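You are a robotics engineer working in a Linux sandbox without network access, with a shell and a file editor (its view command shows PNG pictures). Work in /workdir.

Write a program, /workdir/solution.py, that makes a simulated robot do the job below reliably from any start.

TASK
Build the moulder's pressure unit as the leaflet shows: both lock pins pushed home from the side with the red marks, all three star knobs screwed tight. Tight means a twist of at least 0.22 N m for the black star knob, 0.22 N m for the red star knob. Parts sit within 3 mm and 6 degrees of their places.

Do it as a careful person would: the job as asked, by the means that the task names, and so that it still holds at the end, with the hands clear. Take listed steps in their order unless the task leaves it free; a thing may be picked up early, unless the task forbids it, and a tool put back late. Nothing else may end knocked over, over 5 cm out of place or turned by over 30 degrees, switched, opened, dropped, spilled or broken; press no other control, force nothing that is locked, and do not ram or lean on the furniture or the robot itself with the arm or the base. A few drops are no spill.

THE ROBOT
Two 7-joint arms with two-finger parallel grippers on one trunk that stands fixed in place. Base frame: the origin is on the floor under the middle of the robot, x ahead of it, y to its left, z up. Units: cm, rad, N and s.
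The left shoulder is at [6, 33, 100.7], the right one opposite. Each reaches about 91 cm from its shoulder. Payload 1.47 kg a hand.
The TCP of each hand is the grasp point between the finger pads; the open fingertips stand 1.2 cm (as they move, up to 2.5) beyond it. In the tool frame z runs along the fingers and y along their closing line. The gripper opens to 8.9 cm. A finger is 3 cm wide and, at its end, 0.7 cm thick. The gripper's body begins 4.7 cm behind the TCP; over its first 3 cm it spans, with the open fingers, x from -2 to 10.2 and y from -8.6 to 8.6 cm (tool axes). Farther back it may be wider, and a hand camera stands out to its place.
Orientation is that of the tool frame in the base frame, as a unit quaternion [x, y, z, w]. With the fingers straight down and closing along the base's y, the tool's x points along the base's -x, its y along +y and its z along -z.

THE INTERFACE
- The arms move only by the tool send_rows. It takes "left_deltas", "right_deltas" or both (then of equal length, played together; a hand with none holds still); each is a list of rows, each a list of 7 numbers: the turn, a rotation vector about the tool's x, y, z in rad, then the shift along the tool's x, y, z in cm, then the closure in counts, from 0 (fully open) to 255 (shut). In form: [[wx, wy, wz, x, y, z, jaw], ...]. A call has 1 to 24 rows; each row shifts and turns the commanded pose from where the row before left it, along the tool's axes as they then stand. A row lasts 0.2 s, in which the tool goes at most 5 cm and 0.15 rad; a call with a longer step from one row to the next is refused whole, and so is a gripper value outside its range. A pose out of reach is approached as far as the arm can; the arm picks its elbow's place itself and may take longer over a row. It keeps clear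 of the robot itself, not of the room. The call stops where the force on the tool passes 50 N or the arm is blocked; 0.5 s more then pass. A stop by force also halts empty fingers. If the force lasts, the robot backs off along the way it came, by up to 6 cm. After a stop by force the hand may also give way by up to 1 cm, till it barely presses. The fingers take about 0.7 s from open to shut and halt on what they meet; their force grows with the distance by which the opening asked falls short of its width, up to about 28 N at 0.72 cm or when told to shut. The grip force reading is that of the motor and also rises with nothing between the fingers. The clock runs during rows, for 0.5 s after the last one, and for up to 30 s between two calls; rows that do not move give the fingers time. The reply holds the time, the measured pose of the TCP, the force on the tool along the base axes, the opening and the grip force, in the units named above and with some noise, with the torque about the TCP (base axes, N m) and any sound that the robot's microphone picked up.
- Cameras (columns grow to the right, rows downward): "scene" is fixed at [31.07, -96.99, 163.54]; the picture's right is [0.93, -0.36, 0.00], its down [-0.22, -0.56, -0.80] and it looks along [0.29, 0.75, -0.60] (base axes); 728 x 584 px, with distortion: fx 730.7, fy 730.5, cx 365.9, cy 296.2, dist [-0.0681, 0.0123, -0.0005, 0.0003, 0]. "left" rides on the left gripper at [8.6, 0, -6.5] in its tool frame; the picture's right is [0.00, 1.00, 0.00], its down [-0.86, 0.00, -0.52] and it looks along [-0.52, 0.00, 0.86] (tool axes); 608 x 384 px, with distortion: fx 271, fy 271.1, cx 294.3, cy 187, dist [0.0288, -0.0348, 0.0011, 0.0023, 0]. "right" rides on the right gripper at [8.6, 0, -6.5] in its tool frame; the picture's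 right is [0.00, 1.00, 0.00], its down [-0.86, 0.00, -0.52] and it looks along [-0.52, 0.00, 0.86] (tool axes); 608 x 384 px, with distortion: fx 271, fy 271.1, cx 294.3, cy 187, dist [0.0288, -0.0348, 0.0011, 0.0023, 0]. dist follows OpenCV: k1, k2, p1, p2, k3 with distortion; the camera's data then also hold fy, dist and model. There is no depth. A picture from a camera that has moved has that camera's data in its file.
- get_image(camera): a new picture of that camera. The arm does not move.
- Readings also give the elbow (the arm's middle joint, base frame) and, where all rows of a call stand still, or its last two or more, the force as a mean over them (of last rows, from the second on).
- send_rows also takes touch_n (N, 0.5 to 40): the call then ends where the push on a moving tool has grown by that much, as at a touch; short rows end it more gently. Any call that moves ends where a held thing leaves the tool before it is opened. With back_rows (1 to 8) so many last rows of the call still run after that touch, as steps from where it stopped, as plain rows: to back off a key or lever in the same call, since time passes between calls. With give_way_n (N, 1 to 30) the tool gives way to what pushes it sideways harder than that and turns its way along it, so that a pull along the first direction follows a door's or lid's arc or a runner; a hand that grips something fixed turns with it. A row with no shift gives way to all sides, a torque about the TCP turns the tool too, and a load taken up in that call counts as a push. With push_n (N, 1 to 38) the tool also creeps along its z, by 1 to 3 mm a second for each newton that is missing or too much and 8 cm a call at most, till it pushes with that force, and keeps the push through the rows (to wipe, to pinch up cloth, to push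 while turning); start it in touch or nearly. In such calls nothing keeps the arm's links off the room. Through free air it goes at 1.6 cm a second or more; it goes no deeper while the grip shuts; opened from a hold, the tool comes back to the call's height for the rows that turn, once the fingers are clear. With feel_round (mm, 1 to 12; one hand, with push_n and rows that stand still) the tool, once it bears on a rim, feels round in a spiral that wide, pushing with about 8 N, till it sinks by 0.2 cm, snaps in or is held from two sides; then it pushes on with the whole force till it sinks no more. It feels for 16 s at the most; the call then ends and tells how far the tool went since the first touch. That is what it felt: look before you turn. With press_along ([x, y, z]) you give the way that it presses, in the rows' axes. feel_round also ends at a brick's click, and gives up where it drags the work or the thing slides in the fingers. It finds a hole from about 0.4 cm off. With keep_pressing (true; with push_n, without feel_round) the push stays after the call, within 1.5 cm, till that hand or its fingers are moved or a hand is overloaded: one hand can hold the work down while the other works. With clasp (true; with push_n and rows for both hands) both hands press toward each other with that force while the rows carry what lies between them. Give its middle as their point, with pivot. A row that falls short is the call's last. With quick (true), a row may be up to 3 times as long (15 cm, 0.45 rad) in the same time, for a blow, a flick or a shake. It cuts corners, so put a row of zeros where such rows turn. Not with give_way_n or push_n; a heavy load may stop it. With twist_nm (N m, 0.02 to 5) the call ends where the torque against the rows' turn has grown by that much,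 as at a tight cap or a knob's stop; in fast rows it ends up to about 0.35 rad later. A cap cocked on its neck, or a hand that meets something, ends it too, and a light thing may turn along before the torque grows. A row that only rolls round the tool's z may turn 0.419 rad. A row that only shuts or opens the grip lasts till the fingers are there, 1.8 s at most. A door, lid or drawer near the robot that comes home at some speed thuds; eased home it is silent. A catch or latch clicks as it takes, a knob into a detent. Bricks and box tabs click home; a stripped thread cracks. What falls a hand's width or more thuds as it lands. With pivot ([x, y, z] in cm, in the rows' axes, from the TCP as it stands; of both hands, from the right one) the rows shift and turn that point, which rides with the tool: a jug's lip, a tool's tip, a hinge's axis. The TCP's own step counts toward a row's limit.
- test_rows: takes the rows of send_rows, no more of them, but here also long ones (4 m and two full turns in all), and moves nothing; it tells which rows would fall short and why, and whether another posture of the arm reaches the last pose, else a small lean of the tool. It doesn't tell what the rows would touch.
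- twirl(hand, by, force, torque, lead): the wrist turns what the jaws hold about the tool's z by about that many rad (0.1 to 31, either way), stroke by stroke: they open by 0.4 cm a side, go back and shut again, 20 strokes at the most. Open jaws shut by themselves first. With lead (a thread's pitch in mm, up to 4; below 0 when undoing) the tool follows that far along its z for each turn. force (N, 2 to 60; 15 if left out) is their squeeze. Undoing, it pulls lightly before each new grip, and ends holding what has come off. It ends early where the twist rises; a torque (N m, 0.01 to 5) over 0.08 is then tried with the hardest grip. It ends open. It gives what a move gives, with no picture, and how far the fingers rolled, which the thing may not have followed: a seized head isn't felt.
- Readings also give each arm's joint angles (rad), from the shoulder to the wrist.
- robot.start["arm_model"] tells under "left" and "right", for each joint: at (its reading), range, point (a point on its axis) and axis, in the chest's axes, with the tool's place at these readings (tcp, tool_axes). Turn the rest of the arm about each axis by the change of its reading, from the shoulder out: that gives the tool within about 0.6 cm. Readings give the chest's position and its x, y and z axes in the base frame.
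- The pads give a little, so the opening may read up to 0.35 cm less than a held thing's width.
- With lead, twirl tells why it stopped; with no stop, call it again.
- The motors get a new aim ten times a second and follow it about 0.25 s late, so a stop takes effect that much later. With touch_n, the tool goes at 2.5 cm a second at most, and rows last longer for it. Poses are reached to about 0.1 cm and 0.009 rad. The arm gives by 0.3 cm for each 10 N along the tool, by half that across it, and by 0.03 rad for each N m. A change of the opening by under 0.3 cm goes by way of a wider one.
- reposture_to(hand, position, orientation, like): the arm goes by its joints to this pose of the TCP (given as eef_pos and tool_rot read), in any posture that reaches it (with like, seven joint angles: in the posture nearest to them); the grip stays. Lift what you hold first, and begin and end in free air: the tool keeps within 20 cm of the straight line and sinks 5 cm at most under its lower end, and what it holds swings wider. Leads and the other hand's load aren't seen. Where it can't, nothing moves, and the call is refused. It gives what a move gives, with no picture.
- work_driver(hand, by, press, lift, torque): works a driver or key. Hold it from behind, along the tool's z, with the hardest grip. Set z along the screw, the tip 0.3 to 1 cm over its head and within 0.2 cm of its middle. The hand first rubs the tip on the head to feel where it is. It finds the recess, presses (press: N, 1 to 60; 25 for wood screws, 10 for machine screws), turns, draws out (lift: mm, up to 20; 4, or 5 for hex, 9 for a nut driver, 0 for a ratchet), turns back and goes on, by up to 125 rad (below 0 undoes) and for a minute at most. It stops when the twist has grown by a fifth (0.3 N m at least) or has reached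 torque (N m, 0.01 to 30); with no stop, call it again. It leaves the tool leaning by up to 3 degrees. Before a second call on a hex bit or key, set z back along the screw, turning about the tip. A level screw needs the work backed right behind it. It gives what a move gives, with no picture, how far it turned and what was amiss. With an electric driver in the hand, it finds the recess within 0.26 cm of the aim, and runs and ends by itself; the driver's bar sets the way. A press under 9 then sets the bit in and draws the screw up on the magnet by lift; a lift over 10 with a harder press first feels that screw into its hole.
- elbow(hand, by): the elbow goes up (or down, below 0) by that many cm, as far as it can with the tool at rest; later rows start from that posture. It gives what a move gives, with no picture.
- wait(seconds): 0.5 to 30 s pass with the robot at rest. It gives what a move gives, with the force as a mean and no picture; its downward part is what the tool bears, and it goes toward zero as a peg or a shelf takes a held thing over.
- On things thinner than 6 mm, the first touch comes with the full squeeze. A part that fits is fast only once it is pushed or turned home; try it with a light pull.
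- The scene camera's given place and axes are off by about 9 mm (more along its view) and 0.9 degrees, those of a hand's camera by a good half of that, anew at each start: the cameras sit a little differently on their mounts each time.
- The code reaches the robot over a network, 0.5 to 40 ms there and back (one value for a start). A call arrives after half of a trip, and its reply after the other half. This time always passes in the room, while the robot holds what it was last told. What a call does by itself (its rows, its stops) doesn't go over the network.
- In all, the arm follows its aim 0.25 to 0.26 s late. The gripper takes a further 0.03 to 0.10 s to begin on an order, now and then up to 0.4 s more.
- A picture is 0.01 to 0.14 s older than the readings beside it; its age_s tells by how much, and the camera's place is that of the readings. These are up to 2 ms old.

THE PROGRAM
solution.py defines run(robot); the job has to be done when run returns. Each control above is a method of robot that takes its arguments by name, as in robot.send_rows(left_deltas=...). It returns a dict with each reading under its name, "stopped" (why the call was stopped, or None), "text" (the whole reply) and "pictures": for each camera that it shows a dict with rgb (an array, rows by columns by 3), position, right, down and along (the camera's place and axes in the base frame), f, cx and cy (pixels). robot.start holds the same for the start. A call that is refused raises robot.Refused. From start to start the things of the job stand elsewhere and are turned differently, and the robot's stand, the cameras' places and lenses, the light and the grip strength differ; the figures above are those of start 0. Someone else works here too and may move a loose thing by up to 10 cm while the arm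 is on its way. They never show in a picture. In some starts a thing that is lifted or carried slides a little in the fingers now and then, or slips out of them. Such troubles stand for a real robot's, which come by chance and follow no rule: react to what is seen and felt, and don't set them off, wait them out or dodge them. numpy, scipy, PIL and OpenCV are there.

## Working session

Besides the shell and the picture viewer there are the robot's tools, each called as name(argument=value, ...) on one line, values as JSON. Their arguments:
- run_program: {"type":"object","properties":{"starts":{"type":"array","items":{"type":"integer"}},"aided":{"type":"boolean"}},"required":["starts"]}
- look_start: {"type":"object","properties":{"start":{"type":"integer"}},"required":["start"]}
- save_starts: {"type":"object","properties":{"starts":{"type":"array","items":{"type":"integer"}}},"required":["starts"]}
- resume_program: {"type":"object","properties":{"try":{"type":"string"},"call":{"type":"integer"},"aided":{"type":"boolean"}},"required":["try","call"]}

Start 0 reads:
time_s: 0.0
left_eef_pos: [37.61, 10.88, 110.82]
left_tool_rot: [0.0, 1.0, 0.0, 0.0]
left_contact_force: [0.6, 0.2, -0.6]
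left_moment: [-0.02, 0.02, 0.01]
left_opening: 8.9
left_gripper_force: 0.0
left_joint angles: [0.895, -0.314, -0.232, 1.946, -0.072, 1.501, -2.463]
left_elbow: [4.32, 37.04, 130.31]
right_eef_pos: [41.88, -19.72, 105.24]
right_tool_rot: [0.0, 1.0, 0.0, 0.001]
right_contact_force: [-0.3, -0.7, 0.6]
right_moment: [0.0, 0.02, 0.01]
right_opening: 8.88
right_gripper_force: 0.0
right_joint angles: [1.415, -0.543, -0.831, 2.11, -0.396, 1.429, -2.419]
right_elbow: [8.19, -45.77, 127.69]
chest position: [0.01, 0.01, 100.71]
chest axes: [[1.0, 0.0, 0.0], [0.0, 1.0, 0.0], [0.0, 0.0, 1.0]]
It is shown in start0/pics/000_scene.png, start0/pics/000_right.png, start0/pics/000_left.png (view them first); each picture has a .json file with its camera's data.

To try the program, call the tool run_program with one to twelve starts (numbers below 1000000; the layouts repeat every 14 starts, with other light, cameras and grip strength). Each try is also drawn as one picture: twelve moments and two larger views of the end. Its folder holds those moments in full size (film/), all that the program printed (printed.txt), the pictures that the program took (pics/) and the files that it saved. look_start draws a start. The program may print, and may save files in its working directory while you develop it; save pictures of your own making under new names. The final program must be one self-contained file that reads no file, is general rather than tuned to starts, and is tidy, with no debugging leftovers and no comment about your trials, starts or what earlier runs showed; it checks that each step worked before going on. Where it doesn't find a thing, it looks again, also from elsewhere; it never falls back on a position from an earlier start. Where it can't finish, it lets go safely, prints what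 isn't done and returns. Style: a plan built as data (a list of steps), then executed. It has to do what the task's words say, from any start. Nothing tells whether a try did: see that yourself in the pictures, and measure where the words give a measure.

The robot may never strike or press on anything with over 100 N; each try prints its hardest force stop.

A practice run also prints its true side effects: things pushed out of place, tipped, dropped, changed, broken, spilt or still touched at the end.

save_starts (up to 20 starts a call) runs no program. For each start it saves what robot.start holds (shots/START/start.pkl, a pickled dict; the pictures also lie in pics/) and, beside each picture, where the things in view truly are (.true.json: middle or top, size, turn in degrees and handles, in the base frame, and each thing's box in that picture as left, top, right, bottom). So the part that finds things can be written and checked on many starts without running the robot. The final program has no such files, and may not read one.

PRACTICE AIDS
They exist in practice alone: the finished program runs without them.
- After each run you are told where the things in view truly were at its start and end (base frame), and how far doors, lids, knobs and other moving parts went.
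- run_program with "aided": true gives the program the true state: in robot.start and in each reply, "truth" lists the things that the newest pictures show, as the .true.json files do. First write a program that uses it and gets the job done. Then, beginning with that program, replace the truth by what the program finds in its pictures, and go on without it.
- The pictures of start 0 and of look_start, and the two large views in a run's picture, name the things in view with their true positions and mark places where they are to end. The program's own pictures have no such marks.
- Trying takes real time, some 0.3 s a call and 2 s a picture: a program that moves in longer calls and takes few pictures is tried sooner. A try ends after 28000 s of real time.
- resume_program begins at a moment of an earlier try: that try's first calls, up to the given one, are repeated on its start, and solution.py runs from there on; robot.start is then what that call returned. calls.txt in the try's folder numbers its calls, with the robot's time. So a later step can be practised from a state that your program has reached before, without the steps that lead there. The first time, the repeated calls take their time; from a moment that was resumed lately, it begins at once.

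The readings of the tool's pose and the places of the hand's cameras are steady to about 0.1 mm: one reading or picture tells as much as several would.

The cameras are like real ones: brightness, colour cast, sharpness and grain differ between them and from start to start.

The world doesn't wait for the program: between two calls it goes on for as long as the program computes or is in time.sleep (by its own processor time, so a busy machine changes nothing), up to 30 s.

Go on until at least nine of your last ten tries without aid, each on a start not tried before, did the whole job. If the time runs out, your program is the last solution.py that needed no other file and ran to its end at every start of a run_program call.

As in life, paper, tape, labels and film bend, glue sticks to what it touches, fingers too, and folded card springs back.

```bash
cd /workdir; ls -laR . | head -50; cat start0/pics/*.json; nproc; free -g; python3 -c "import cv2, scipy, numpy; print(cv2.__version__, scipy.__version__, numpy.__version__)"; pip list 2>/dev/null
```

```text
.:
total 16
drwxr-xr-x  4 agent agent 4096 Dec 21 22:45 .
drwxr-xr-x 22 root  root  4096 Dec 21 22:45 ..
drwxr-xr-x  2 agent agent 4096 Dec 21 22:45 pics
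drwxr-xr-x  3 agent agent 4096 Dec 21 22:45 start0

./pics:
total 8
drwxr-xr-x 2 agent agent 4096 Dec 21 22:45 .
drwxr-xr-x 4 agent agent 4096 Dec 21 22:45 ..

./start0:
total 12
drwxr-xr-x 3 agent agent 4096 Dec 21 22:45 .
drwxr-xr-x 4 agent agent 4096 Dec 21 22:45 ..
drwxr-xr-x 2 agent agent 4096 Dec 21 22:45 pics

./start0/pics:
total 1100
drwxr-xr-x 2 agent agent   4096 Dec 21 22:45 .
drwxr-xr-x 3 agent agent   4096 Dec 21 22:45 ..
-rw-r--r-- 1 agent agent    272 Jan  1  1970 000_left.json
-rw-r--r-- 1 agent agent 284623 Jan  1  1970 000_left.png
-rw-r--r-- 1 agent agent    273 Jan  1  1970 000_right.json
-rw-r--r-- 1 agent agent 290035 Jan  1  1970 000_right.png
-rw-r--r-- 1 agent agent    276 Jan  1  1970 000_scene.json
-rw-r--r-- 1 agent agent 524508 Jan  1  1970 000_scene.png
{"position": [28.98, 10.86, 117.26], "right": [-0.0001, 1.0, 0.0003], "down": [0.8552, -0.0002, 0.5183], "along": [0.5183, 0.0003, -0.8552], "f": 271.0, "cx": 294.3, "cy": 187.0, "fy": 271.1, "dist": [0.0288, -0.0348, 0.0011, 0.0023, 0], "model": "radial", "age_s": 0.047}{"position": [33.24, -19.67, 111.67], "right": [0.0009, 1.0, 0.0001], "down": [0.8549, -0.0009, 0.5187], "along": [0.5187, -0.0005, -0.8549], "f": 271.0, "cx": 294.3, "cy": 187.0, "fy": 271.1, "dist": [0.0288, -0.0348, 0.0011, 0.0023, 0], "model": "radial", "age_s": 0.032}{"position": [31.07, -96.99, 163.54], "right": [0.9317, -0.3631, 0.0], "down": [-0.2163, -0.5551, -0.8031], "along": [0.2916, 0.7483, -0.5958], "f": 730.7, "cx": 365.9, "cy": 296.2, "fy": 730.5, "dist": [-0.0681, 0.0123, -0.0005, 0.0003, 0], "model": "radial", "age_s": 0.062}2
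               total        used        free      shared  buff/cache   available
Mem:               3           0           3           0           0           3
Swap:              0           0           0
4.12.0 1.16.1 2.3.5
```

View /workdir/start0/pics/000_scene.png

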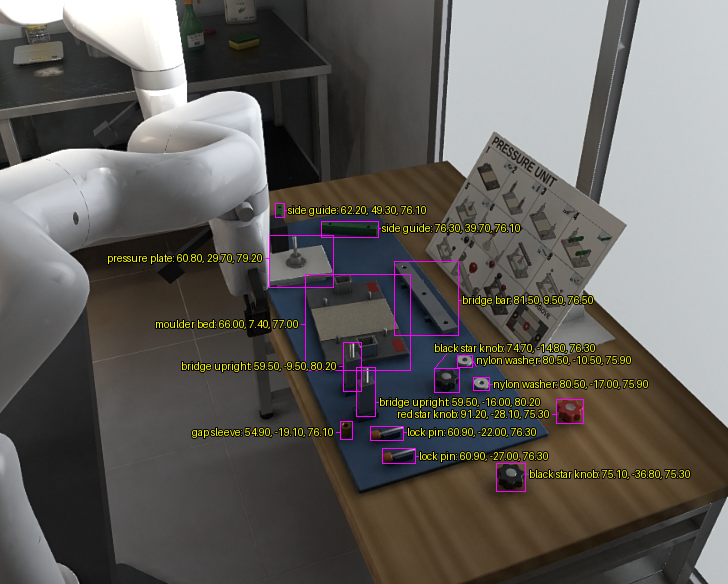

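View /workdir/start0/pics/000_right.png

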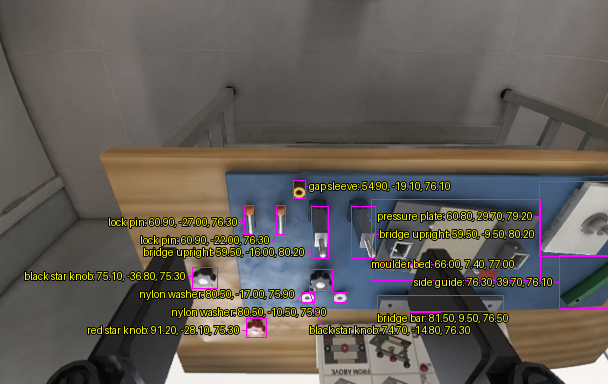

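View /workdir/start0/pics/000_left.png

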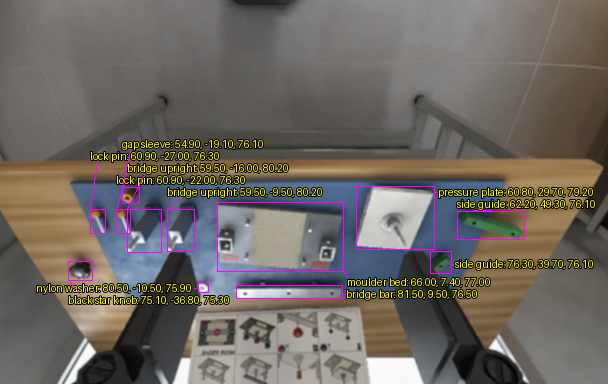

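save_starts(starts=[0,1,2,3,4,5,6,7,8,9,10,11,12,13])

```text
shots/0: start.pkl, pics/000_scene.true.json, pics/000_right.true.json, pics/000_left.true.json
shots/1: start.pkl, pics/000_scene.true.json, pics/000_right.true.json, pics/000_left.true.json
shots/2: start.pkl, pics/000_scene.true.json, pics/000_right.true.json, pics/000_left.true.json
shots/3: start.pkl, pics/000_scene.true.json, pics/000_right.true.json, pics/000_left.true.json
shots/4: start.pkl, pics/000_scene.true.json, pics/000_right.true.json, pics/000_left.true.json
shots/5: start.pkl, pics/000_scene.true.json, pics/000_right.true.json, pics/000_left.true.json
shots/6: start.pkl, pics/000_scene.true.json, pics/000_right.true.json, pics/000_left.true.json
shots/7: start.pkl, pics/000_scene.true.json, pics/000_right.true.json, pics/000_left.true.json
shots/8: start.pkl, pics/000_scene.true.json, pics/000_right.true.json, pics/000_left.true.json
shots/9: start.pkl, pics/000_scene.true.json, pics/000_right.true.json, pics/000_left.true.json
shots/10: start.pkl, pics/000_scene.true.json, pics/000_right.true.json, pics/000_left.true.json
shots/11: start.pkl, pics/000_scene.true.json, pics/000_right.true.json, pics/000_left.true.json
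shots/12: start.pkl, pics/000_scene.true.json, pics/000_right.true.json, pics/000_left.true.json
shots/13: start.pkl, pics/000_scene.true.json, pics/000_right.true.json, pics/000_left.true.json
```

```bash
cd /workdir; ls -R shots | head -40; cat shots/0/pics/*scene*.true.json; python3 -c "
import pickle
d=pickle.load(open('shots/0/start.pkl','rb'))
for k,v in d.items():
    if k!='pictures': print(k,v)
print({k:{a:(b if a!='rgb' else b.shape) for a,b in v.items()} for k,v in d['pictures'].items()})
"
```

```text
shots:
0
1
10
11
12
13
2
3
4
5
6
7
8
9

shots/0:
pics
start.pkl

shots/0/pics:
000_left.json
000_left.png
000_left.true.json
000_right.json
000_right.png
000_right.true.json
000_scene.json
000_scene.png
000_scene.true.json

shots/1:
pics
start.pkl

shots/1/pics:
000_left.json
000_left.png
000_left.true.json
000_right.json
{"time_s": 0.0, "things": [{"name": "moulder bed", "centre": [66.0, 7.4, 77.0], "size": [24.0, 15.1, 4.0], "yaw": 83.0, "tilt": 0, "foot_top_z": [75.0, 79.0], "box": [305, 274, 410, 370]}, {"name": "side guide", "centre": [76.3, 39.7, 76.1], "size": [1.6, 13.0, 2.2], "yaw": -119.0, "tilt": 0, "foot_top_z": [75.0, 77.2], "box": [321, 221, 378, 237]}, {"name": "bridge upright", "centre": [59.5, -9.5, 80.2], "size": [1.8, 2.6, 10.5], "yaw": -90.0, "tilt": 0, "foot_top_z": [75.0, 85.5], "box": [343, 342, 361, 391]}, {"name": "lock pin", "centre": [60.9, -22.0, 76.3], "size": [1.4, 1.4, 5.4], "yaw": -90.0, "tilt": 90, "foot_top_z": [75.6, 77.0], "box": [370, 426, 403, 440]}, {"name": "nylon washer", "centre": [80.5, -10.5, 75.9], "size": [2.6, 2.6, 0.5], "yaw": -90.0, "tilt": 0, "foot_top_z": [75.7, 76.2], "box": [457, 355, 472, 367]}, {"name": "side guide", "centre": [62.2, 49.3, 76.1], "size": [1.6, 13.0, 2.2], "yaw": 162.0, "tilt": 0, "foot_top_z":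 [75.0, 77.2], "box": [275, 203, 284, 217]}, {"name": "bridge upright", "centre": [59.5, -16.0, 80.2], "size": [1.8, 2.6, 10.5], "yaw": -90.0, "tilt": 0, "foot_top_z": [75.0, 85.5], "box": [356, 367, 375, 416]}, {"name": "lock pin", "centre": [60.9, -27.0, 76.3], "size": [1.4, 1.4, 5.4], "yaw": -90.0, "tilt": 90, "foot_top_z": [75.6, 77.0], "box": [382, 448, 415, 463]}, {"name": "nylon washer", "centre": [80.5, -17.0, 75.9], "size": [2.6, 2.6, 0.5], "yaw": -90.0, "tilt": 0, "foot_top_z": [75.7, 76.2], "box": [473, 377, 489, 390]}, {"name": "pressure plate", "centre": [60.8, 29.7, 79.2], "size": [13.6, 11.0, 8.4], "yaw": 174.0, "tilt": 0, "foot_top_z": [75.0, 83.4], "box": [269, 235, 333, 287]}, {"name": "gap sleeve", "centre": [54.9, -19.1, 76.1], "size": [1.8, 1.8, 2.3], "yaw": -53.0, "tilt": 0, "foot_top_z": [75.0, 77.3], "box": [340, 421, 352, 439]}, {"name": "bridge bar", "centre": [81.5, 9.5, 76.5], "size": [24.0, 3.2, 1.0], "yaw": -90.0, "tilt": 0, "foot_top_z": [76.0, 77.0], "box": [394, 261, 458, 335]}, {"name": "black star knob", "centre": [74.7, -14.8, 76.3], "size": [4.2, 4.1, 2.7], "yaw": 132.0, "tilt": 0, "foot_top_z": [75.0, 77.7], "box": [434, 368, 459, 392]}, {"name": "black star knob", "centre": [75.1, -36.8, 75.3], "size": [4.2, 4.1, 2.7], "yaw": -119.0, "tilt": 0, "foot_top_z": [74.0, 76.7], "box": [496, 463, 525, 491]}, {"name": "red star knob", "centre": [91.2, -28.1, 75.3], "size": [4.2, 4.1, 2.7], "yaw": -123.0, "tilt": 0, "foot_top_z": [74.0, 76.7], "box": [556, 399, 583, 423]}]}stopped None
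text time_s: 0.0
left_eef_pos: [37.61, 10.88, 110.82]
left_tool_rot: [0.0, 1.0, 0.0, 0.0]
left_contact_force: [0.6, 0.2, -0.6]
left_moment: [-0.02, 0.02, 0.01]
left_opening: 8.9
left_gripper_force: 0.0
left_joint angles: [0.895, -0.314, -0.232, 1.946, -0.072, 1.501, -2.463]
left_elbow: [4.32, 37.04, 130.31]
right_eef_pos: [41.88, -19.72, 105.24]
right_tool_rot: [0.0, 1.0, 0.0, 0.001]
right_contact_force: [-0.3, -0.7, 0.6]
right_moment: [0.0, 0.02, 0.01]
right_opening: 8.88
right_gripper_force: 0.0
right_joint angles: [1.415, -0.543, -0.831, 2.11, -0.396, 1.429, -2.419]
right_elbow: [8.19, -45.77, 127.69]
chest position: [0.01, 0.01, 100.71]
chest axes: [[1.0, 0.0, 0.0], [0.0, 1.0, 0.0], [0.0, 0.0, 1.0]]
time_s 0.0
left_eef_pos [37.61, 10.88, 110.82]
left_tool_rot [0.0, 1.0, 0.0, 0.0]
left_contact_force [0.6, 0.2, -0.6]
left_moment [-0.02, 0.02, 0.01]
left_opening 8.9
left_gripper_force 0.0
left_joint angles [0.895, -0.314, -0.232, 1.946, -0.072, 1.501, -2.463]
left_elbow [4.32, 37.04, 130.31]
right_eef_pos [41.88, -19.72, 105.24]
right_tool_rot [0.0, 1.0, 0.0, 0.001]
right_contact_force [-0.3, -0.7, 0.6]
right_moment [0.0, 0.02, 0.01]
right_opening 8.88
right_gripper_force 0.0
right_joint angles [1.415, -0.543, -0.831, 2.11, -0.396, 1.429, -2.419]
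right_elbow [8.19, -45.77, 127.69]
chest position [0.01, 0.01, 100.71]
chest axes [[1.0, 0.0, 0.0], [0.0, 1.0, 0.0], [0.0, 0.0, 1.0]]
arm_model {'left': {'at': [0.8957, -0.31346, -0.23283, 1.94552, -0.07173, 1.50168, -2.46266], 'range': [[-3.05433, 3.05433], [-2.02458, 2.05949], [-3.05433, 3.05433], [-0.05236, 3.15905], [-3.05433, 3.05433], [-1.65806, 3.10669], [-3.05433, 3.05433]], 'point': [[6.0, 33.0, 0.0], [6.0, 33.0, 0.0], [0.35, 40.05, 27.87], [4.34, 37.01, 29.45], [31.69, 15.66, 34.79], [31.69, 15.66, 34.79], [37.61, 10.89, 25.09]], 'axis': [[0.0, 0.0, -1.0], [0.7806, 0.625, 0.0], [0.1927, -0.2407, -0.9513], [0.6224, 0.7794, -0.0711], [-0.7765, 0.6263, 0.0691], [0.6279, 0.7783, 0.0003], [-0.0002, -0.0002, 1.0]], 'slides': [False, False, False, False, False, False, False], 'tcp': [37.61, 10.89, 10.11], 'tool_axes': [[-1.0, -0.0001, -0.0002], [-0.0001, 1.0, 0.0002], [0.0002, 0.0002, -1.0]]}, 'right': {'at': [1.41616, -0.54297, -0.83043, 2.10975, -0.39636, 1.4296, -2.41903], 'range': [[-3.05433, 3.05433], [-2.02458, 2.05949], [-3.05433, 3.05433], [-0.05236, 3.15905], [-3.05433, 3.05433], [-1.65806, 3.10669], [-3.05433, 3.05433]], 'point': [[6.0, -33.0, 0.0], [6.0, -33.0, 0.0], [3.67, -47.96, 25.09], [7.97, -45.56, 26.92], [36.15, -24.73, 29.19], [36.15, -24.73, 29.19], [41.86, -19.71, 19.5]], 'axis': [[0.0, 0.0, 1.0], [-0.9881, 0.154, 0.0], [-0.0796, -0.5106, 0.8562], [-0.5691, 0.7284, 0.3815], [0.7432, 0.6542, -0.1402], [-0.6608, 0.7506, -0.0009], [0.0009, -0.0003, -1.0]], 'slides': [False, False, False, False, False, False, False], 'tcp': [41.87, -19.72, 4.52], 'tool_axes': [[-1.0, 0.0006, -0.0009], [0.0006, 1.0, -0.0003], [0.0009, -0.0003, -1.0]]}}
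{'scene': {'position': array([ 31.07, -96.99, 163.54]), 'right': array([ 0.9317, -0.3631,  0.    ]), 'down': array([-0.2163, -0.5551, -0.8031]), 'along': array([ 0.2916,  0.7483, -0.5958]), 'f': 730.7, 'cx': 365.9, 'cy': 296.2, 'fy': 730.5, 'dist': array([-0.0681,  0.0123, -0.0005,  0.0003,  0.    ]), 'model': 'radial', 'age_s': 0.062, 'rgb': (584, 728, 3)}, 'right': {'position': array([ 33.24, -19.67, 111.67]), 'right': array([9.e-04, 1.e+00, 1.e-04]), 'down': array([ 0.8549, -0.0009,  0.5187]), 'along': array([ 5.187e-01, -5.000e-04, -8.549e-01]), 'f': 271.0, 'cx': 294.3, 'cy': 187.0, 'fy': 271.1, 'dist': array([ 0.0288, -0.0348,  0.0011,  0.0023,  0.    ]), 'model': 'radial', 'age_s': 0.032, 'rgb': (384, 608, 3)}, 'left': {'position': array([ 28.98,  10.86, 117.26]), 'right': array([-1.e-04,  1.e+00,  3.e-04]), 'down': array([ 8.552e-01, -2.000e-04,  5.183e-01]), 'along': array([ 5.183e-01,  3.000e-04, -8.552e-01]), 'f': 271.0, 'cx': 294.3, 'cy': 187.0, 'fy': 271.1, 'dist': array([ 0.0288, -0.0348,  0.0011,  0.0023,  0.    ]), 'model': 'radial', 'age_s': 0.047, 'rgb': (384, 608, 3)}}
```

```bash
cd /workdir; mkdir -p tmp; cat > tmp/mont.py <<'E'
import pickle,cv2,numpy as np,json
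ims=[]
for s in range(14):
    d=pickle.load(open(f'shots/{s}/start.pkl','rb'))
    im=d['pictures']['scene']['rgb'][...,::-1].copy()
    cv2.putText(im,str(s),(10,30),0,1,(0,255,255),2)
    ims.append(im)
    print(s,im.shape,d['left_eef_pos'],d['right_eef_pos'],d['chest position'],d['pictures']['scene']['position'],d['pictures']['left']['f'],d['pictures']['left']['rgb'].shape)
    T={}
    for c in ['scene','left','right']:
        for t in json.load(open(f'shots/{s}/pics/000_{c}.true.json'))['things']:
            T[(t['name'],tuple(t['centre']))]=t
    for k in sorted(T): t=T[k]; print('    ',t['name'],t['centre'],t['size'],t['yaw'],t['tilt'],t['foot_top_z'])
for k in range(0,14,4):
    g=ims[k:k+4]
    g=[cv2.resize(i,(728,584)) for i in g]
    while len(g)<4: g.append(np.zeros_like(g[0]))
    cv2.imwrite(f'tmp/m{k}.png',np.vstack([np.hstack(g[:2]),np.hstack(g[2:])]))
E
python3 tmp/mont.py
```

```text
0 (584, 728, 3) [37.61, 10.88, 110.82] [41.88, -19.72, 105.24] [0.01, 0.01, 100.71] [ 31.07 -96.99 163.54] 271.0 (384, 608, 3)
     black star knob [74.7, -14.8, 76.3] [4.2, 4.1, 2.7] 132.0 0 [75.0, 77.7]
     black star knob [75.1, -36.8, 75.3] [4.2, 4.1, 2.7] -119.0 0 [74.0, 76.7]
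     bridge bar [81.5, 9.5, 76.5] [24.0, 3.2, 1.0] -90.0 0 [76.0, 77.0]
     bridge upright [59.5, -16.0, 80.2] [1.8, 2.6, 10.5] -90.0 0 [75.0, 85.5]
     bridge upright [59.5, -9.5, 80.2] [1.8, 2.6, 10.5] -90.0 0 [75.0, 85.5]
     gap sleeve [54.9, -19.1, 76.1] [1.8, 1.8, 2.3] -53.0 0 [75.0, 77.3]
     lock pin [60.9, -27.0, 76.3] [1.4, 1.4, 5.4] -90.0 90 [75.6, 77.0]
     lock pin [60.9, -22.0, 76.3] [1.4, 1.4, 5.4] -90.0 90 [75.6, 77.0]
     moulder bed [66.0, 7.4, 77.0] [24.0, 15.1, 4.0] 83.0 0 [75.0, 79.0]
     nylon washer [80.5, -17.0, 75.9] [2.6, 2.6, 0.5] -90.0 0 [75.7, 76.2]
     nylon washer [80.5, -10.5, 75.9] [2.6, 2.6, 0.5] -90.0 0 [75.7, 76.2]
     pressure plate [60.8, 29.7, 79.2] [13.6, 11.0, 8.4] 174.0 0 [75.0, 83.4]
     red star knob [91.2, -28.1, 75.3] [4.2, 4.1, 2.7] -123.0 0 [74.0, 76.7]
     side guide [62.2, 49.3, 76.1] [1.6, 13.0, 2.2] 162.0 0 [75.0, 77.2]
     side guide [76.3, 39.7, 76.1] [1.6, 13.0, 2.2] -119.0 0 [75.0, 77.2]
1 (584, 728, 3) [45.16, 10.12, 102.23] [40.4, -22.57, 110.16] [-0.0, -0.0, 100.7] [ 41.95 -68.75 151.37] 271.0 (384, 608, 3)
     black star knob [59.5, -40.3, 75.3] [4.2, 4.1, 2.7] 138.0 0 [74.0, 76.7]
     black star knob [75.1, -28.9, 76.3] [4.2, 4.1, 2.7] 120.0 0 [75.0, 77.7]
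     blue parts board [69.5, 4.5, 75.2] [80.0, 33.0, 2.4] -90.0 0 [74.0, 76.3]
     bridge bar [81.5, 4.5, 76.5] [24.0, 3.2, 1.0] -90.0 0 [76.0, 77.0]
     bridge upright [59.5, -21.0, 80.2] [1.8, 2.6, 10.5] -90.0 0 [75.0, 85.5]
     bridge upright [59.5, -14.5, 80.2] [1.8, 2.6, 10.5] -90.0 0 [75.0, 85.5]
     gap sleeve [83.4, -28.9, 76.1] [1.8, 1.8, 2.3] -44.0 0 [75.0, 77.3]
     lock pin [60.9, -32.0, 76.3] [1.4, 1.4, 5.4] -90.0 90 [75.6, 77.0]
     lock pin [60.9, -27.0, 76.3] [1.4, 1.4, 5.4] -90.0 90 [75.6, 77.0]
     moulder bed [65.4, 4.5, 77.0] [24.0, 15.1, 4.0] -90.0 0 [75.0, 79.0]
     nylon washer [80.5, -22.0, 75.9] [2.6, 2.6, 0.5] -90.0 0 [75.7, 76.2]
     nylon washer [80.5, -15.5, 75.9] [2.6, 2.6, 0.5] -90.0 0 [75.7, 76.2]
     pressure plate [63.5, 26.0, 79.2] [13.6, 11.0, 8.4] -90.0 0 [75.0, 83.4]
     red star knob [74.0, -15.7, 76.3] [4.2, 4.1, 2.7] 90.0 0 [75.0, 77.7]
     side guide [63.3, 51.4, 75.1] [1.6, 13.0, 2.2] -119.0 0 [74.0, 76.2]
     side guide [76.9, 24.7, 76.1] [1.6, 13.0, 2.2] 10.0 0 [75.0, 77.2]
2 (584, 728, 3) [42.89, 17.4, 100.32] [42.6, -25.05, 106.49] [-0.01, -0.0, 100.69] [ 45.17 -59.94 164.45] 271.0 (384, 608, 3)
     black star knob [69.5, -43.6, 75.3] [4.2, 4.1, 2.7] -154.0 0 [74.0, 76.7]
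     black star knob [71.6, -36.9, 75.7] [4.2, 4.1, 2.7] -58.0 49 [72.6, 78.8]
     blue parts board [69.5, 4.5, 75.2] [80.0, 33.0, 2.4] -90.0 0 [74.0, 76.3]
     bridge bar [81.5, 4.5, 76.5] [24.0, 3.2, 1.0] -90.0 0 [76.0, 77.0]
     bridge upright [59.5, -21.0, 80.2] [1.8, 2.6, 10.5] -90.0 0 [75.0, 85.5]
     bridge upright [59.5, -14.5, 80.2] [1.8, 2.6, 10.5] -90.0 0 [75.0, 85.5]
     gap sleeve [54.0, -37.7, 75.1] [1.8, 1.8, 2.3] 175.0 0 [74.0, 76.3]
     lock pin [60.9, -32.0, 76.3] [1.4, 1.4, 5.4] -90.0 90 [75.6, 77.0]
     lock pin [60.9, -27.0, 76.3] [1.4, 1.4, 5.4] -90.0 90 [75.6, 77.0]
     moulder bed [65.3, 6.5, 77.0] [24.0, 15.1, 4.0] -65.0 0 [75.0, 79.0]
     nylon washer [80.5, -22.0, 75.9] [2.6, 2.6, 0.5] -90.0 0 [75.7, 76.2]
     nylon washer [80.5, -15.5, 75.9] [2.6, 2.6, 0.5] -90.0 0 [75.7, 76.2]
     pressure plate [59.9, 48.0, 78.9] [13.6, 11.0, 8.4] 47.0 5 [73.9, 83.9]
     red star knob [74.2, -27.0, 76.3] [4.2, 4.1, 2.7] 149.0 0 [75.0, 77.7]
     side guide [61.3, 31.5, 76.1] [1.6, 13.0, 2.2] 72.0 0 [75.0, 77.2]
     side guide [76.8, 35.1, 76.1] [1.6, 13.0, 2.2] 171.0 0 [75.0, 77.2]
3 (584, 728, 3) [35.7, 16.07, 109.75] [43.15, -16.77, 103.18] [0.0, 0.01, 100.7] [ 17.64  67.64 149.48] 271.0 (384, 608, 3)
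     black star knob [60.1, -6.8, 76.3] [4.2, 4.1, 2.7] -4.0 0 [75.0, 77.7]
     black star knob [68.9, -6.9, 76.3] [4.2, 4.1, 2.7] 131.0 0 [75.0, 77.7]
     blue parts board [69.5, 4.5, 75.2] [80.0, 33.0, 2.4] -90.0 0 [74.0, 76.3]
     bridge bar [81.5, 4.5, 76.5] [24.0, 3.2, 1.0] -90.0 0 [76.0, 77.0]
     bridge upright [59.5, -21.0, 80.2] [1.8, 2.6, 10.5] -90.0 0 [75.0, 85.5]
     bridge upright [59.5, -14.5, 80.2] [1.8, 2.6, 10.5] -90.0 0 [75.0, 85.5]
     gap sleeve [50.9, -29.0, 74.9] [1.8, 1.8, 2.3] -92.0 90 [73.8, 76.0]
     lock pin [60.9, -32.0, 76.3] [1.4, 1.4, 5.4] -90.0 90 [75.6, 77.0]
     lock pin [60.9, -27.0, 76.3] [1.4, 1.4, 5.4] -90.0 90 [75.6, 77.0]
     moulder bed [66.5, 7.3, 77.0] [24.0, 15.1, 4.0] -180.0 0 [75.0, 79.0]
     nylon washer [80.5, -22.0, 75.9] [2.6, 2.6, 0.5] -90.0 0 [75.7, 76.2]
     nylon washer [80.5, -15.5, 75.9] [2.6, 2.6, 0.5] -90.0 0 [75.7, 76.2]
     pressure plate [68.2, 26.3, 79.2] [13.6, 11.0, 8.4] 17.0 0 [75.0, 83.4]
     red star knob [72.7, -20.1, 76.3] [4.2, 4.1, 2.7] -85.0 0 [75.0, 77.7]
     side guide [59.7, 47.5, 75.8] [1.6, 13.0, 2.2] -173.0 6 [74.0, 77.6]
     side guide [66.5, 36.5, 76.1] [1.6, 13.0, 2.2] -90.0 0 [75.0, 77.2]
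4 (584, 728, 3) [35.33, 16.89, 109.56] [40.72, -21.97, 107.81] [0.0, -0.0, 100.69] [ 34.5  -42.36 167.94] 271.0 (384, 608, 3)
     black star knob [69.4, -15.4, 76.3] [4.2, 4.1, 2.7] -88.0 0 [75.0, 77.7]
     black star knob [74.2, -21.7, 76.3] [4.2, 4.1, 2.7] -29.0 0 [75.0, 77.7]
     bridge bar [81.5, 9.5, 76.5] [24.0, 3.2, 1.0] -90.0 0 [76.0, 77.0]
     bridge upright [59.5, -16.0, 80.2] [1.8, 2.6, 10.5] -90.0 0 [75.0, 85.5]
     bridge upright [59.5, -9.5, 80.2] [1.8, 2.6, 10.5] -90.0 0 [75.0, 85.5]
     gap sleeve [53.7, -24.8, 76.1] [1.8, 1.8, 2.3] -99.0 0 [75.0, 77.3]
     lock pin [60.9, -27.0, 76.3] [1.4, 1.4, 5.4] -90.0 90 [75.6, 77.0]
     lock pin [60.9, -22.0, 76.3] [1.4, 1.4, 5.4] -90.0 90 [75.6, 77.0]
     moulder bed [58.2, 5.3, 77.0] [24.0, 15.1, 4.0] -90.0 0 [75.0, 79.0]
     nylon washer [80.5, -17.0, 75.9] [2.6, 2.6, 0.5] -90.0 0 [75.7, 76.2]
     nylon washer [80.5, -10.5, 75.9] [2.6, 2.6, 0.5] -90.0 0 [75.7, 76.2]
     pressure plate [61.6, 31.3, 79.2] [13.6, 11.0, 8.4] -102.0 0 [75.0, 83.4]
     red star knob [70.5, -36.6, 75.3] [4.2, 4.1, 2.7] 67.0 0 [74.0, 76.7]
     side guide [61.9, 47.4, 76.1] [1.6, 13.0, 2.2] -70.0 0 [75.0, 77.2]
     side guide [79.4, 30.4, 76.1] [1.6, 13.0, 2.2] -95.0 0 [75.0, 77.2]
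5 (584, 728, 3) [41.29, 20.9, 107.37] [43.97, -67.95, 99.08] [-0.0, -0.0, 100.7] [-20.01 128.57 201.1 ] 271.0 (384, 608, 3)
     black star knob [57.2, -34.4, 75.3] [4.2, 4.1, 2.7] -8.0 0 [74.0, 76.7]
     black star knob [73.6, -24.0, 76.3] [4.2, 4.1, 2.7] -81.0 0 [75.0, 77.7]
     blue parts board [69.5, 9.5, 75.2] [80.0, 33.0, 2.4] -90.0 0 [74.0, 76.3]
     bridge bar [81.5, 9.5, 76.5] [24.0, 3.2, 1.0] -90.0 0 [76.0, 77.0]
     bridge upright [59.5, -16.0, 80.2] [1.8, 2.6, 10.5] -90.0 0 [75.0, 85.5]
     bridge upright [59.5, -9.5, 80.2] [1.8, 2.6, 10.5] -90.0 0 [75.0, 85.5]
     gap sleeve [75.8, -14.9, 76.1] [1.8, 1.8, 2.3] 38.0 0 [75.0, 77.3]
     lock pin [60.9, -27.0, 76.3] [1.4, 1.4, 5.4] -90.0 90 [75.6, 77.0]
     lock pin [60.9, -22.0, 76.3] [1.4, 1.4, 5.4] -90.0 90 [75.6, 77.0]
     moulder bed [65.5, 13.7, 77.0] [24.0, 15.1, 4.0] 7.0 0 [75.0, 79.0]
     nylon washer [80.5, -17.0, 75.9] [2.6, 2.6, 0.5] -90.0 0 [75.7, 76.2]
     nylon washer [80.5, -10.5, 75.9] [2.6, 2.6, 0.5] -90.0 0 [75.7, 76.2]
     pressure plate [60.4, 36.8, 79.2] [13.6, 11.0, 8.4] -175.0 0 [75.0, 83.4]
     red star knob [64.0, -34.9, 75.3] [4.2, 4.1, 2.7] -82.0 0 [74.0, 76.7]
     side guide [63.5, 59.4, 75.1] [1.6, 13.0, 2.2] -47.0 0 [74.0, 76.2]
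     side guide [78.2, 35.7, 76.1] [1.6, 13.0, 2.2] 166.0 0 [75.0, 77.2]
6 (584, 728, 3) [40.54, 22.34, 108.09] [37.99, -57.1, 109.2] [0.02, 0.01, 100.7] [ 34.71 -75.1  165.3 ] 271.0 (384, 608, 3)
     black star knob [51.8, -1.0, 75.7] [4.2, 4.1, 2.7] 160.0 52 [72.9, 78.5]
     black star knob [54.2, -9.5, 76.3] [4.2, 4.1, 2.7] -172.0 0 [75.0, 77.7]
     bridge bar [81.5, 14.5, 76.5] [24.0, 3.2, 1.0] -90.0 0 [76.0, 77.0]
     bridge upright [59.5, -11.0, 80.2] [1.8, 2.6, 10.5] -90.0 0 [75.0, 85.5]
     bridge upright [59.5, -4.5, 80.2] [1.8, 2.6, 10.5] -90.0 0 [75.0, 85.5]
     gap sleeve [85.1, -27.3, 75.1] [1.8, 1.8, 2.3] 104.0 0 [74.0, 76.3]
     lock pin [60.9, -22.0, 76.3] [1.4, 1.4, 5.4] -90.0 90 [75.6, 77.0]
     lock pin [60.9, -17.0, 76.3] [1.4, 1.4, 5.4] -90.0 90 [75.6, 77.0]
     moulder bed [65.8, 18.1, 77.0] [24.0, 15.1, 4.0] -96.0 0 [75.0, 79.0]
     nylon washer [80.5, -12.0, 75.9] [2.6, 2.6, 0.5] -90.0 0 [75.7, 76.2]
     nylon washer [80.5, -5.5, 75.9] [2.6, 2.6, 0.5] -90.0 0 [75.7, 76.2]
     pressure plate [71.7, 40.6, 79.2] [13.6, 11.0, 8.4] 90.0 0 [75.0, 83.4]
     red star knob [73.7, -31.3, 75.3] [4.2, 4.1, 2.7] 114.0 0 [74.0, 76.7]
     side guide [53.5, 25.8, 76.1] [1.6, 13.0, 2.2] -2.0 0 [75.0, 77.2]
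     side guide [58.3, 47.4, 76.1] [1.6, 13.0, 2.2] -80.0 0 [75.0, 77.2]
7 (584, 728, 3) [43.36, 16.16, 103.62] [39.79, -23.62, 108.75] [-0.0, -0.0, 100.7] [ 38.33  63.84 168.52] 271.0 (384, 608, 3)
     black star knob [70.3, -15.5, 76.3] [4.2, 4.1, 2.7] -90.0 0 [75.0, 77.7]
     black star knob [91.9, -18.5, 75.3] [4.2, 4.1, 2.7] -146.0 180 [74.0, 76.7]
     blue parts board [69.2, 3.5, 75.2] [80.0, 33.0, 2.4] -90.0 0 [74.0, 76.3]
     bridge bar [81.2, 3.6, 76.5] [24.0, 3.2, 1.0] -90.0 0 [76.0, 77.0]
     bridge upright [59.3, -15.6, 80.2] [1.8, 2.6, 10.5] -90.0 0 [75.0, 85.5]
     bridge upright [59.4, -22.1, 80.2] [1.8, 2.6, 10.5] -90.0 0 [75.0, 85.5]
     gap sleeve [69.2, -26.6, 76.1] [1.8, 1.8, 2.3] 160.0 0 [75.0, 77.3]
     lock pin [60.8, -28.1, 76.3] [1.4, 1.4, 5.4] -90.0 90 [75.6, 77.0]
     lock pin [60.9, -33.1, 76.3] [1.4, 1.4, 5.4] -90.0 90 [75.6, 77.0]
     moulder bed [65.1, 3.5, 77.0] [24.0, 15.1, 4.0] -90.0 0 [75.0, 79.0]
     nylon washer [80.3, -16.4, 75.9] [2.6, 2.6, 0.5] -90.0 0 [75.7, 76.2]
     nylon washer [80.4, -22.9, 75.9] [2.6, 2.6, 0.5] -90.0 0 [75.7, 76.2]
     pressure plate [56.7, 26.0, 79.2] [13.6, 11.0, 8.4] 83.0 0 [75.0, 83.4]
     red star knob [76.7, -32.9, 76.3] [4.2, 4.1, 2.7] -129.0 0 [75.0, 77.7]
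     side guide [74.6, 50.6, 75.1] [1.6, 13.0, 2.2] 55.0 0 [74.0, 76.2]
     side guide [75.3, 27.9, 76.1] [1.6, 13.0, 2.2] -147.0 0 [75.0, 77.2]
8 (584, 728, 3) [43.62, 15.38, 105.63] [42.05, -19.34, 105.88] [-0.01, -0.02, 100.7] [ 18.69 -95.4  163.89] 271.0 (384, 608, 3)
     black star knob [67.3, -28.6, 76.3] [4.2, 4.1, 2.7] 143.0 0 [75.0, 77.7]
     black star knob [71.9, -20.8, 76.3] [4.2, 4.1, 2.7] 122.0 0 [75.0, 77.7]
     blue parts board [69.2, 8.8, 75.2] [80.0, 33.0, 2.4] -90.0 0 [74.0, 76.3]
     bridge bar [81.2, 8.8, 76.5] [24.0, 3.2, 1.0] -90.0 0 [76.0, 77.0]
     bridge upright [59.0, -16.6, 80.2] [1.8, 2.6, 10.5] -90.0 0 [75.0, 85.5]
     bridge upright [59.1, -10.1, 80.2] [1.8, 2.6, 10.5] -90.0 0 [75.0, 85.5]
     gap sleeve [66.3, -22.6, 76.1] [1.8, 1.8, 2.3] -159.0 0 [75.0, 77.3]
     lock pin [60.4, -27.6, 76.3] [1.4, 1.4, 5.4] -90.0 90 [75.6, 77.0]
     lock pin [60.4, -22.6, 76.3] [1.4, 1.4, 5.4] -90.0 90 [75.6, 77.0]
     moulder bed [65.1, 8.9, 77.0] [24.0, 15.1, 4.0] -90.0 0 [75.0, 79.0]
     nylon washer [80.0, -17.7, 75.9] [2.6, 2.6, 0.5] -90.0 0 [75.7, 76.2]
     nylon washer [80.1, -11.2, 75.9] [2.6, 2.6, 0.5] -90.0 0 [75.7, 76.2]
     pressure plate [74.8, 30.7, 79.2] [13.6, 11.0, 8.4] -104.0 0 [75.0, 83.4]
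     red star knob [81.1, -36.3, 75.3] [4.2, 4.1, 2.7] -99.0 180 [74.0, 76.7]
     side guide [60.6, 51.9, 75.8] [1.6, 13.0, 2.2] 149.0 6 [74.0, 77.5]
     side guide [73.5, 46.6, 76.1] [1.6, 13.0, 2.2] 153.0 0 [75.0, 77.2]
9 (584, 728, 3) [42.49, 18.33, 104.55] [35.08, -60.54, 105.2] [0.0, 0.02, 100.7] [ 37.16 -68.79 177.42] 271.0 (384, 608, 3)
     black star knob [66.0, -14.9, 76.3] [4.2, 4.1, 2.7] -153.0 0 [75.0, 77.7]
     black star knob [90.3, -29.2, 75.3] [4.2, 4.1, 2.7] -163.0 0 [74.0, 76.7]
     blue parts board [69.5, 9.5, 75.2] [80.0, 33.0, 2.4] -90.0 0 [74.0, 76.3]
     bridge bar [81.5, 9.5, 76.5] [24.0, 3.2, 1.0] -90.0 0 [76.0, 77.0]
     bridge upright [59.5, -16.0, 80.2] [1.8, 2.6, 10.5] -90.0 0 [75.0, 85.5]
     bridge upright [59.5, -9.5, 80.2] [1.8, 2.6, 10.5] -90.0 0 [75.0, 85.5]
     gap sleeve [75.7, -17.2, 76.1] [1.8, 1.8, 2.3] 129.0 0 [75.0, 77.3]
     lock pin [60.9, -27.0, 76.3] [1.4, 1.4, 5.4] -90.0 90 [75.6, 77.0]
     lock pin [60.9, -22.0, 76.3] [1.4, 1.4, 5.4] -90.0 90 [75.6, 77.0]
     moulder bed [65.4, 9.5, 77.0] [24.0, 15.1, 4.0] -90.0 0 [75.0, 79.0]
     nylon washer [80.5, -17.0, 75.9] [2.6, 2.6, 0.5] -90.0 0 [75.7, 76.2]
     nylon washer [80.5, -10.5, 75.9] [2.6, 2.6, 0.5] -90.0 0 [75.7, 76.2]
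     pressure plate [63.5, 31.0, 79.2] [13.6, 11.0, 8.4] -90.0 0 [75.0, 83.4]
     red star knob [68.4, -7.7, 76.3] [4.2, 4.1, 2.7] -59.0 0 [75.0, 77.7]
     side guide [54.1, 32.2, 76.1] [1.6, 13.0, 2.2] -175.0 0 [75.0, 77.2]
     side guide [67.3, 54.6, 75.1] [1.6, 13.0, 2.2] 62.0 0 [74.0, 76.2]
10 (584, 728, 3) [35.98, 15.42, 111.64] [43.21, -16.59, 106.84] [-0.01, 0.02, 100.69] [ 38.24  96.14 189.44] 271.0 (384, 608, 3)
     black star knob [53.1, -24.8, 76.3] [4.2, 4.1, 2.7] 114.0 0 [75.0, 77.7]
     black star knob [56.5, 7.1, 76.3] [4.2, 4.1, 2.7] -44.0 0 [75.0, 77.7]
     bridge bar [81.5, 14.5, 76.5] [24.0, 3.2, 1.0] -90.0 0 [76.0, 77.0]
     bridge upright [59.5, -11.0, 80.2] [1.8, 2.6, 10.5] -90.0 0 [75.0, 85.5]
     bridge upright [59.5, -4.5, 80.2] [1.8, 2.6, 10.5] -90.0 0 [75.0, 85.5]
     gap sleeve [84.7, -0.2, 76.1] [1.8, 1.8, 2.3] 106.0 0 [75.0, 77.3]
     lock pin [60.9, -22.0, 76.3] [1.4, 1.4, 5.4] -90.0 90 [75.6, 77.0]
     lock pin [60.9, -17.0, 76.3] [1.4, 1.4, 5.4] -90.0 90 [75.6, 77.0]
     moulder bed [70.4, 10.9, 77.0] [24.0, 15.1, 4.0] -91.0 0 [75.0, 79.0]
     nylon washer [80.5, -12.0, 75.9] [2.6, 2.6, 0.5] -90.0 0 [75.7, 76.2]
     nylon washer [80.5, -5.5, 75.9] [2.6, 2.6, 0.5] -90.0 0 [75.7, 76.2]
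     pressure plate [68.7, 32.5, 79.2] [13.6, 11.0, 8.4] 103.0 0 [75.0, 83.4]
     red star knob [72.5, -26.7, 75.7] [4.2, 4.1, 2.7] 70.0 52 [72.9, 78.5]
     side guide [54.5, 35.6, 76.1] [1.6, 13.0, 2.2] 171.0 0 [75.0, 77.2]
     side guide [59.2, 54.7, 76.1] [1.6, 13.0, 2.2] 30.0 10 [74.0, 78.2]
11 (584, 728, 3) [43.79, 15.02, 106.52] [41.73, -19.99, 108.66] [-0.01, 0.0, 100.69] [ 16.25  77.51 139.78] 271.0 (384, 608, 3)
     black star knob [70.5, -9.5, 76.3] [4.2, 4.1, 2.7] -90.0 0 [75.0, 77.7]
     black star knob [73.3, -20.3, 76.3] [4.2, 4.1, 2.7] 171.0 0 [75.0, 77.7]
     blue parts board [69.5, 9.5, 75.2] [80.0, 33.0, 2.4] -90.0 0 [74.0, 76.3]
     bridge bar [81.5, 9.5, 76.5] [24.0, 3.2, 1.0] -90.0 0 [76.0, 77.0]
     bridge upright [59.5, -16.0, 80.2] [1.8, 2.6, 10.5] -90.0 0 [75.0, 85.5]
     bridge upright [59.5, -9.5, 80.2] [1.8, 2.6, 10.5] -90.0 0 [75.0, 85.5]
     gap sleeve [54.5, -9.9, 76.1] [1.8, 1.8, 2.3] 10.0 0 [75.0, 77.3]
     lock pin [60.9, -27.0, 76.3] [1.4, 1.4, 5.4] -90.0 90 [75.6, 77.0]
     lock pin [60.9, -22.0, 76.3] [1.4, 1.4, 5.4] -90.0 90 [75.6, 77.0]
     moulder bed [64.6, 8.6, 77.0] [24.0, 15.1, 4.0] -179.0 0 [75.0, 79.0]
     nylon washer [80.5, -17.0, 75.9] [2.6, 2.6, 0.5] -90.0 0 [75.7, 76.2]
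     nylon washer [80.5, -10.5, 75.9] [2.6, 2.6, 0.5] -90.0 0 [75.7, 76.2]
     pressure plate [60.1, 31.1, 79.2] [13.6, 11.0, 8.4] 75.0 0 [75.0, 83.4]
     red star knob [59.6, -36.1, 75.3] [4.2, 4.1, 2.7] 102.0 0 [74.0, 76.7]
     side guide [64.1, 50.3, 76.0] [1.6, 13.0, 2.2] 12.0 8 [74.0, 78.0]
     side guide [79.9, 32.9, 76.1] [1.6, 13.0, 2.2] -180.0 0 [75.0, 77.2]
12 (584, 728, 3) [37.46, 11.33, 108.58] [54.8, -33.36, 101.52] [-0.02, 0.02, 100.71] [ 18.92 113.79 168.88] 271.0 (384, 608, 3)
     black star knob [75.5, -17.0, 76.3] [4.2, 4.1, 2.7] -176.0 0 [75.0, 77.7]
     black star knob [77.1, -36.7, 75.3] [4.2, 4.1, 2.7] -19.0 0 [74.0, 76.7]
     bridge bar [81.5, 9.5, 76.5] [24.0, 3.2, 1.0] -90.0 0 [76.0, 77.0]
     bridge upright [59.5, -16.0, 80.2] [1.8, 2.6, 10.5] -90.0 0 [75.0, 85.5]
     bridge upright [59.5, -9.5, 80.2] [1.8, 2.6, 10.5] -90.0 0 [75.0, 85.5]
     gap sleeve [57.4, -33.4, 75.1] [1.8, 1.8, 2.3] 49.0 0 [74.0, 76.3]
     lock pin [60.9, -27.0, 76.3] [1.4, 1.4, 5.4] -90.0 90 [75.6, 77.0]
     lock pin [60.9, -22.0, 76.3] [1.4, 1.4, 5.4] -90.0 90 [75.6, 77.0]
     moulder bed [69.7, 9.8, 77.0] [24.0, 15.1, 4.0] -91.0 0 [75.0, 79.0]
     nylon washer [80.5, -17.0, 75.9] [2.6, 2.6, 0.5] -90.0 0 [75.7, 76.2]
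     nylon washer [80.5, -10.5, 75.9] [2.6, 2.6, 0.5] -90.0 0 [75.7, 76.2]
     pressure plate [62.7, 34.8, 79.2] [13.6, 11.0, 8.4] 6.0 0 [75.0, 83.4]
     red star knob [91.2, -28.4, 75.3] [4.2, 4.1, 2.7] -71.0 0 [74.0, 76.7]
     side guide [60.6, 57.2, 75.1] [1.6, 13.0, 2.2] 163.0 0 [74.0, 76.2]
     side guide [73.5, 31.2, 76.1] [1.6, 13.0, 2.2] 179.0 0 [75.0, 77.2]
13 (584, 728, 3) [35.21, 17.16, 111.2] [44.04, -67.88, 99.09] [-0.01, 0.01, 100.71] [ 12.76 -66.1  168.73] 271.0 (384, 608, 3)
     black star knob [54.0, 13.7, 76.3] [4.2, 4.1, 2.7] 163.0 0 [75.0, 77.7]
     black star knob [65.9, -41.3, 75.3] [4.2, 4.1, 2.7] -120.0 0 [74.0, 76.7]
     bridge bar [81.5, 4.5, 76.5] [24.0, 3.2, 1.0] -90.0 0 [76.0, 77.0]
     bridge upright [59.5, -21.0, 80.2] [1.8, 2.6, 10.5] -90.0 0 [75.0, 85.5]
     bridge upright [59.5, -14.5, 80.2] [1.8, 2.6, 10.5] -90.0 0 [75.0, 85.5]
     gap sleeve [87.8, -33.5, 75.1] [1.8, 1.8, 2.3] 94.0 0 [74.0, 76.3]
     lock pin [60.9, -32.0, 76.3] [1.4, 1.4, 5.4] -90.0 90 [75.6, 77.0]
     lock pin [60.9, -27.0, 76.3] [1.4, 1.4, 5.4] -90.0 90 [75.6, 77.0]
     moulder bed [65.4, 4.5, 77.0] [24.0, 15.1, 4.0] -90.0 0 [75.0, 79.0]
     nylon washer [80.5, -22.0, 75.9] [2.6, 2.6, 0.5] -90.0 0 [75.7, 76.2]
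     nylon washer [80.5, -15.5, 75.9] [2.6, 2.6, 0.5] -90.0 0 [75.7, 76.2]
     pressure plate [60.3, 28.2, 79.2] [13.6, 11.0, 8.4] -179.0 0 [75.0, 83.4]
     red star knob [73.8, -27.2, 76.3] [4.2, 4.1, 2.7] 75.0 0 [75.0, 77.7]
     side guide [66.5, 36.5, 76.1] [1.6, 13.0, 2.2] -90.0 0 [75.0, 77.2]
     side guide [67.9, 45.7, 75.9] [1.6, 13.0, 2.2] -57.0 11 [74.0, 77.8]
```

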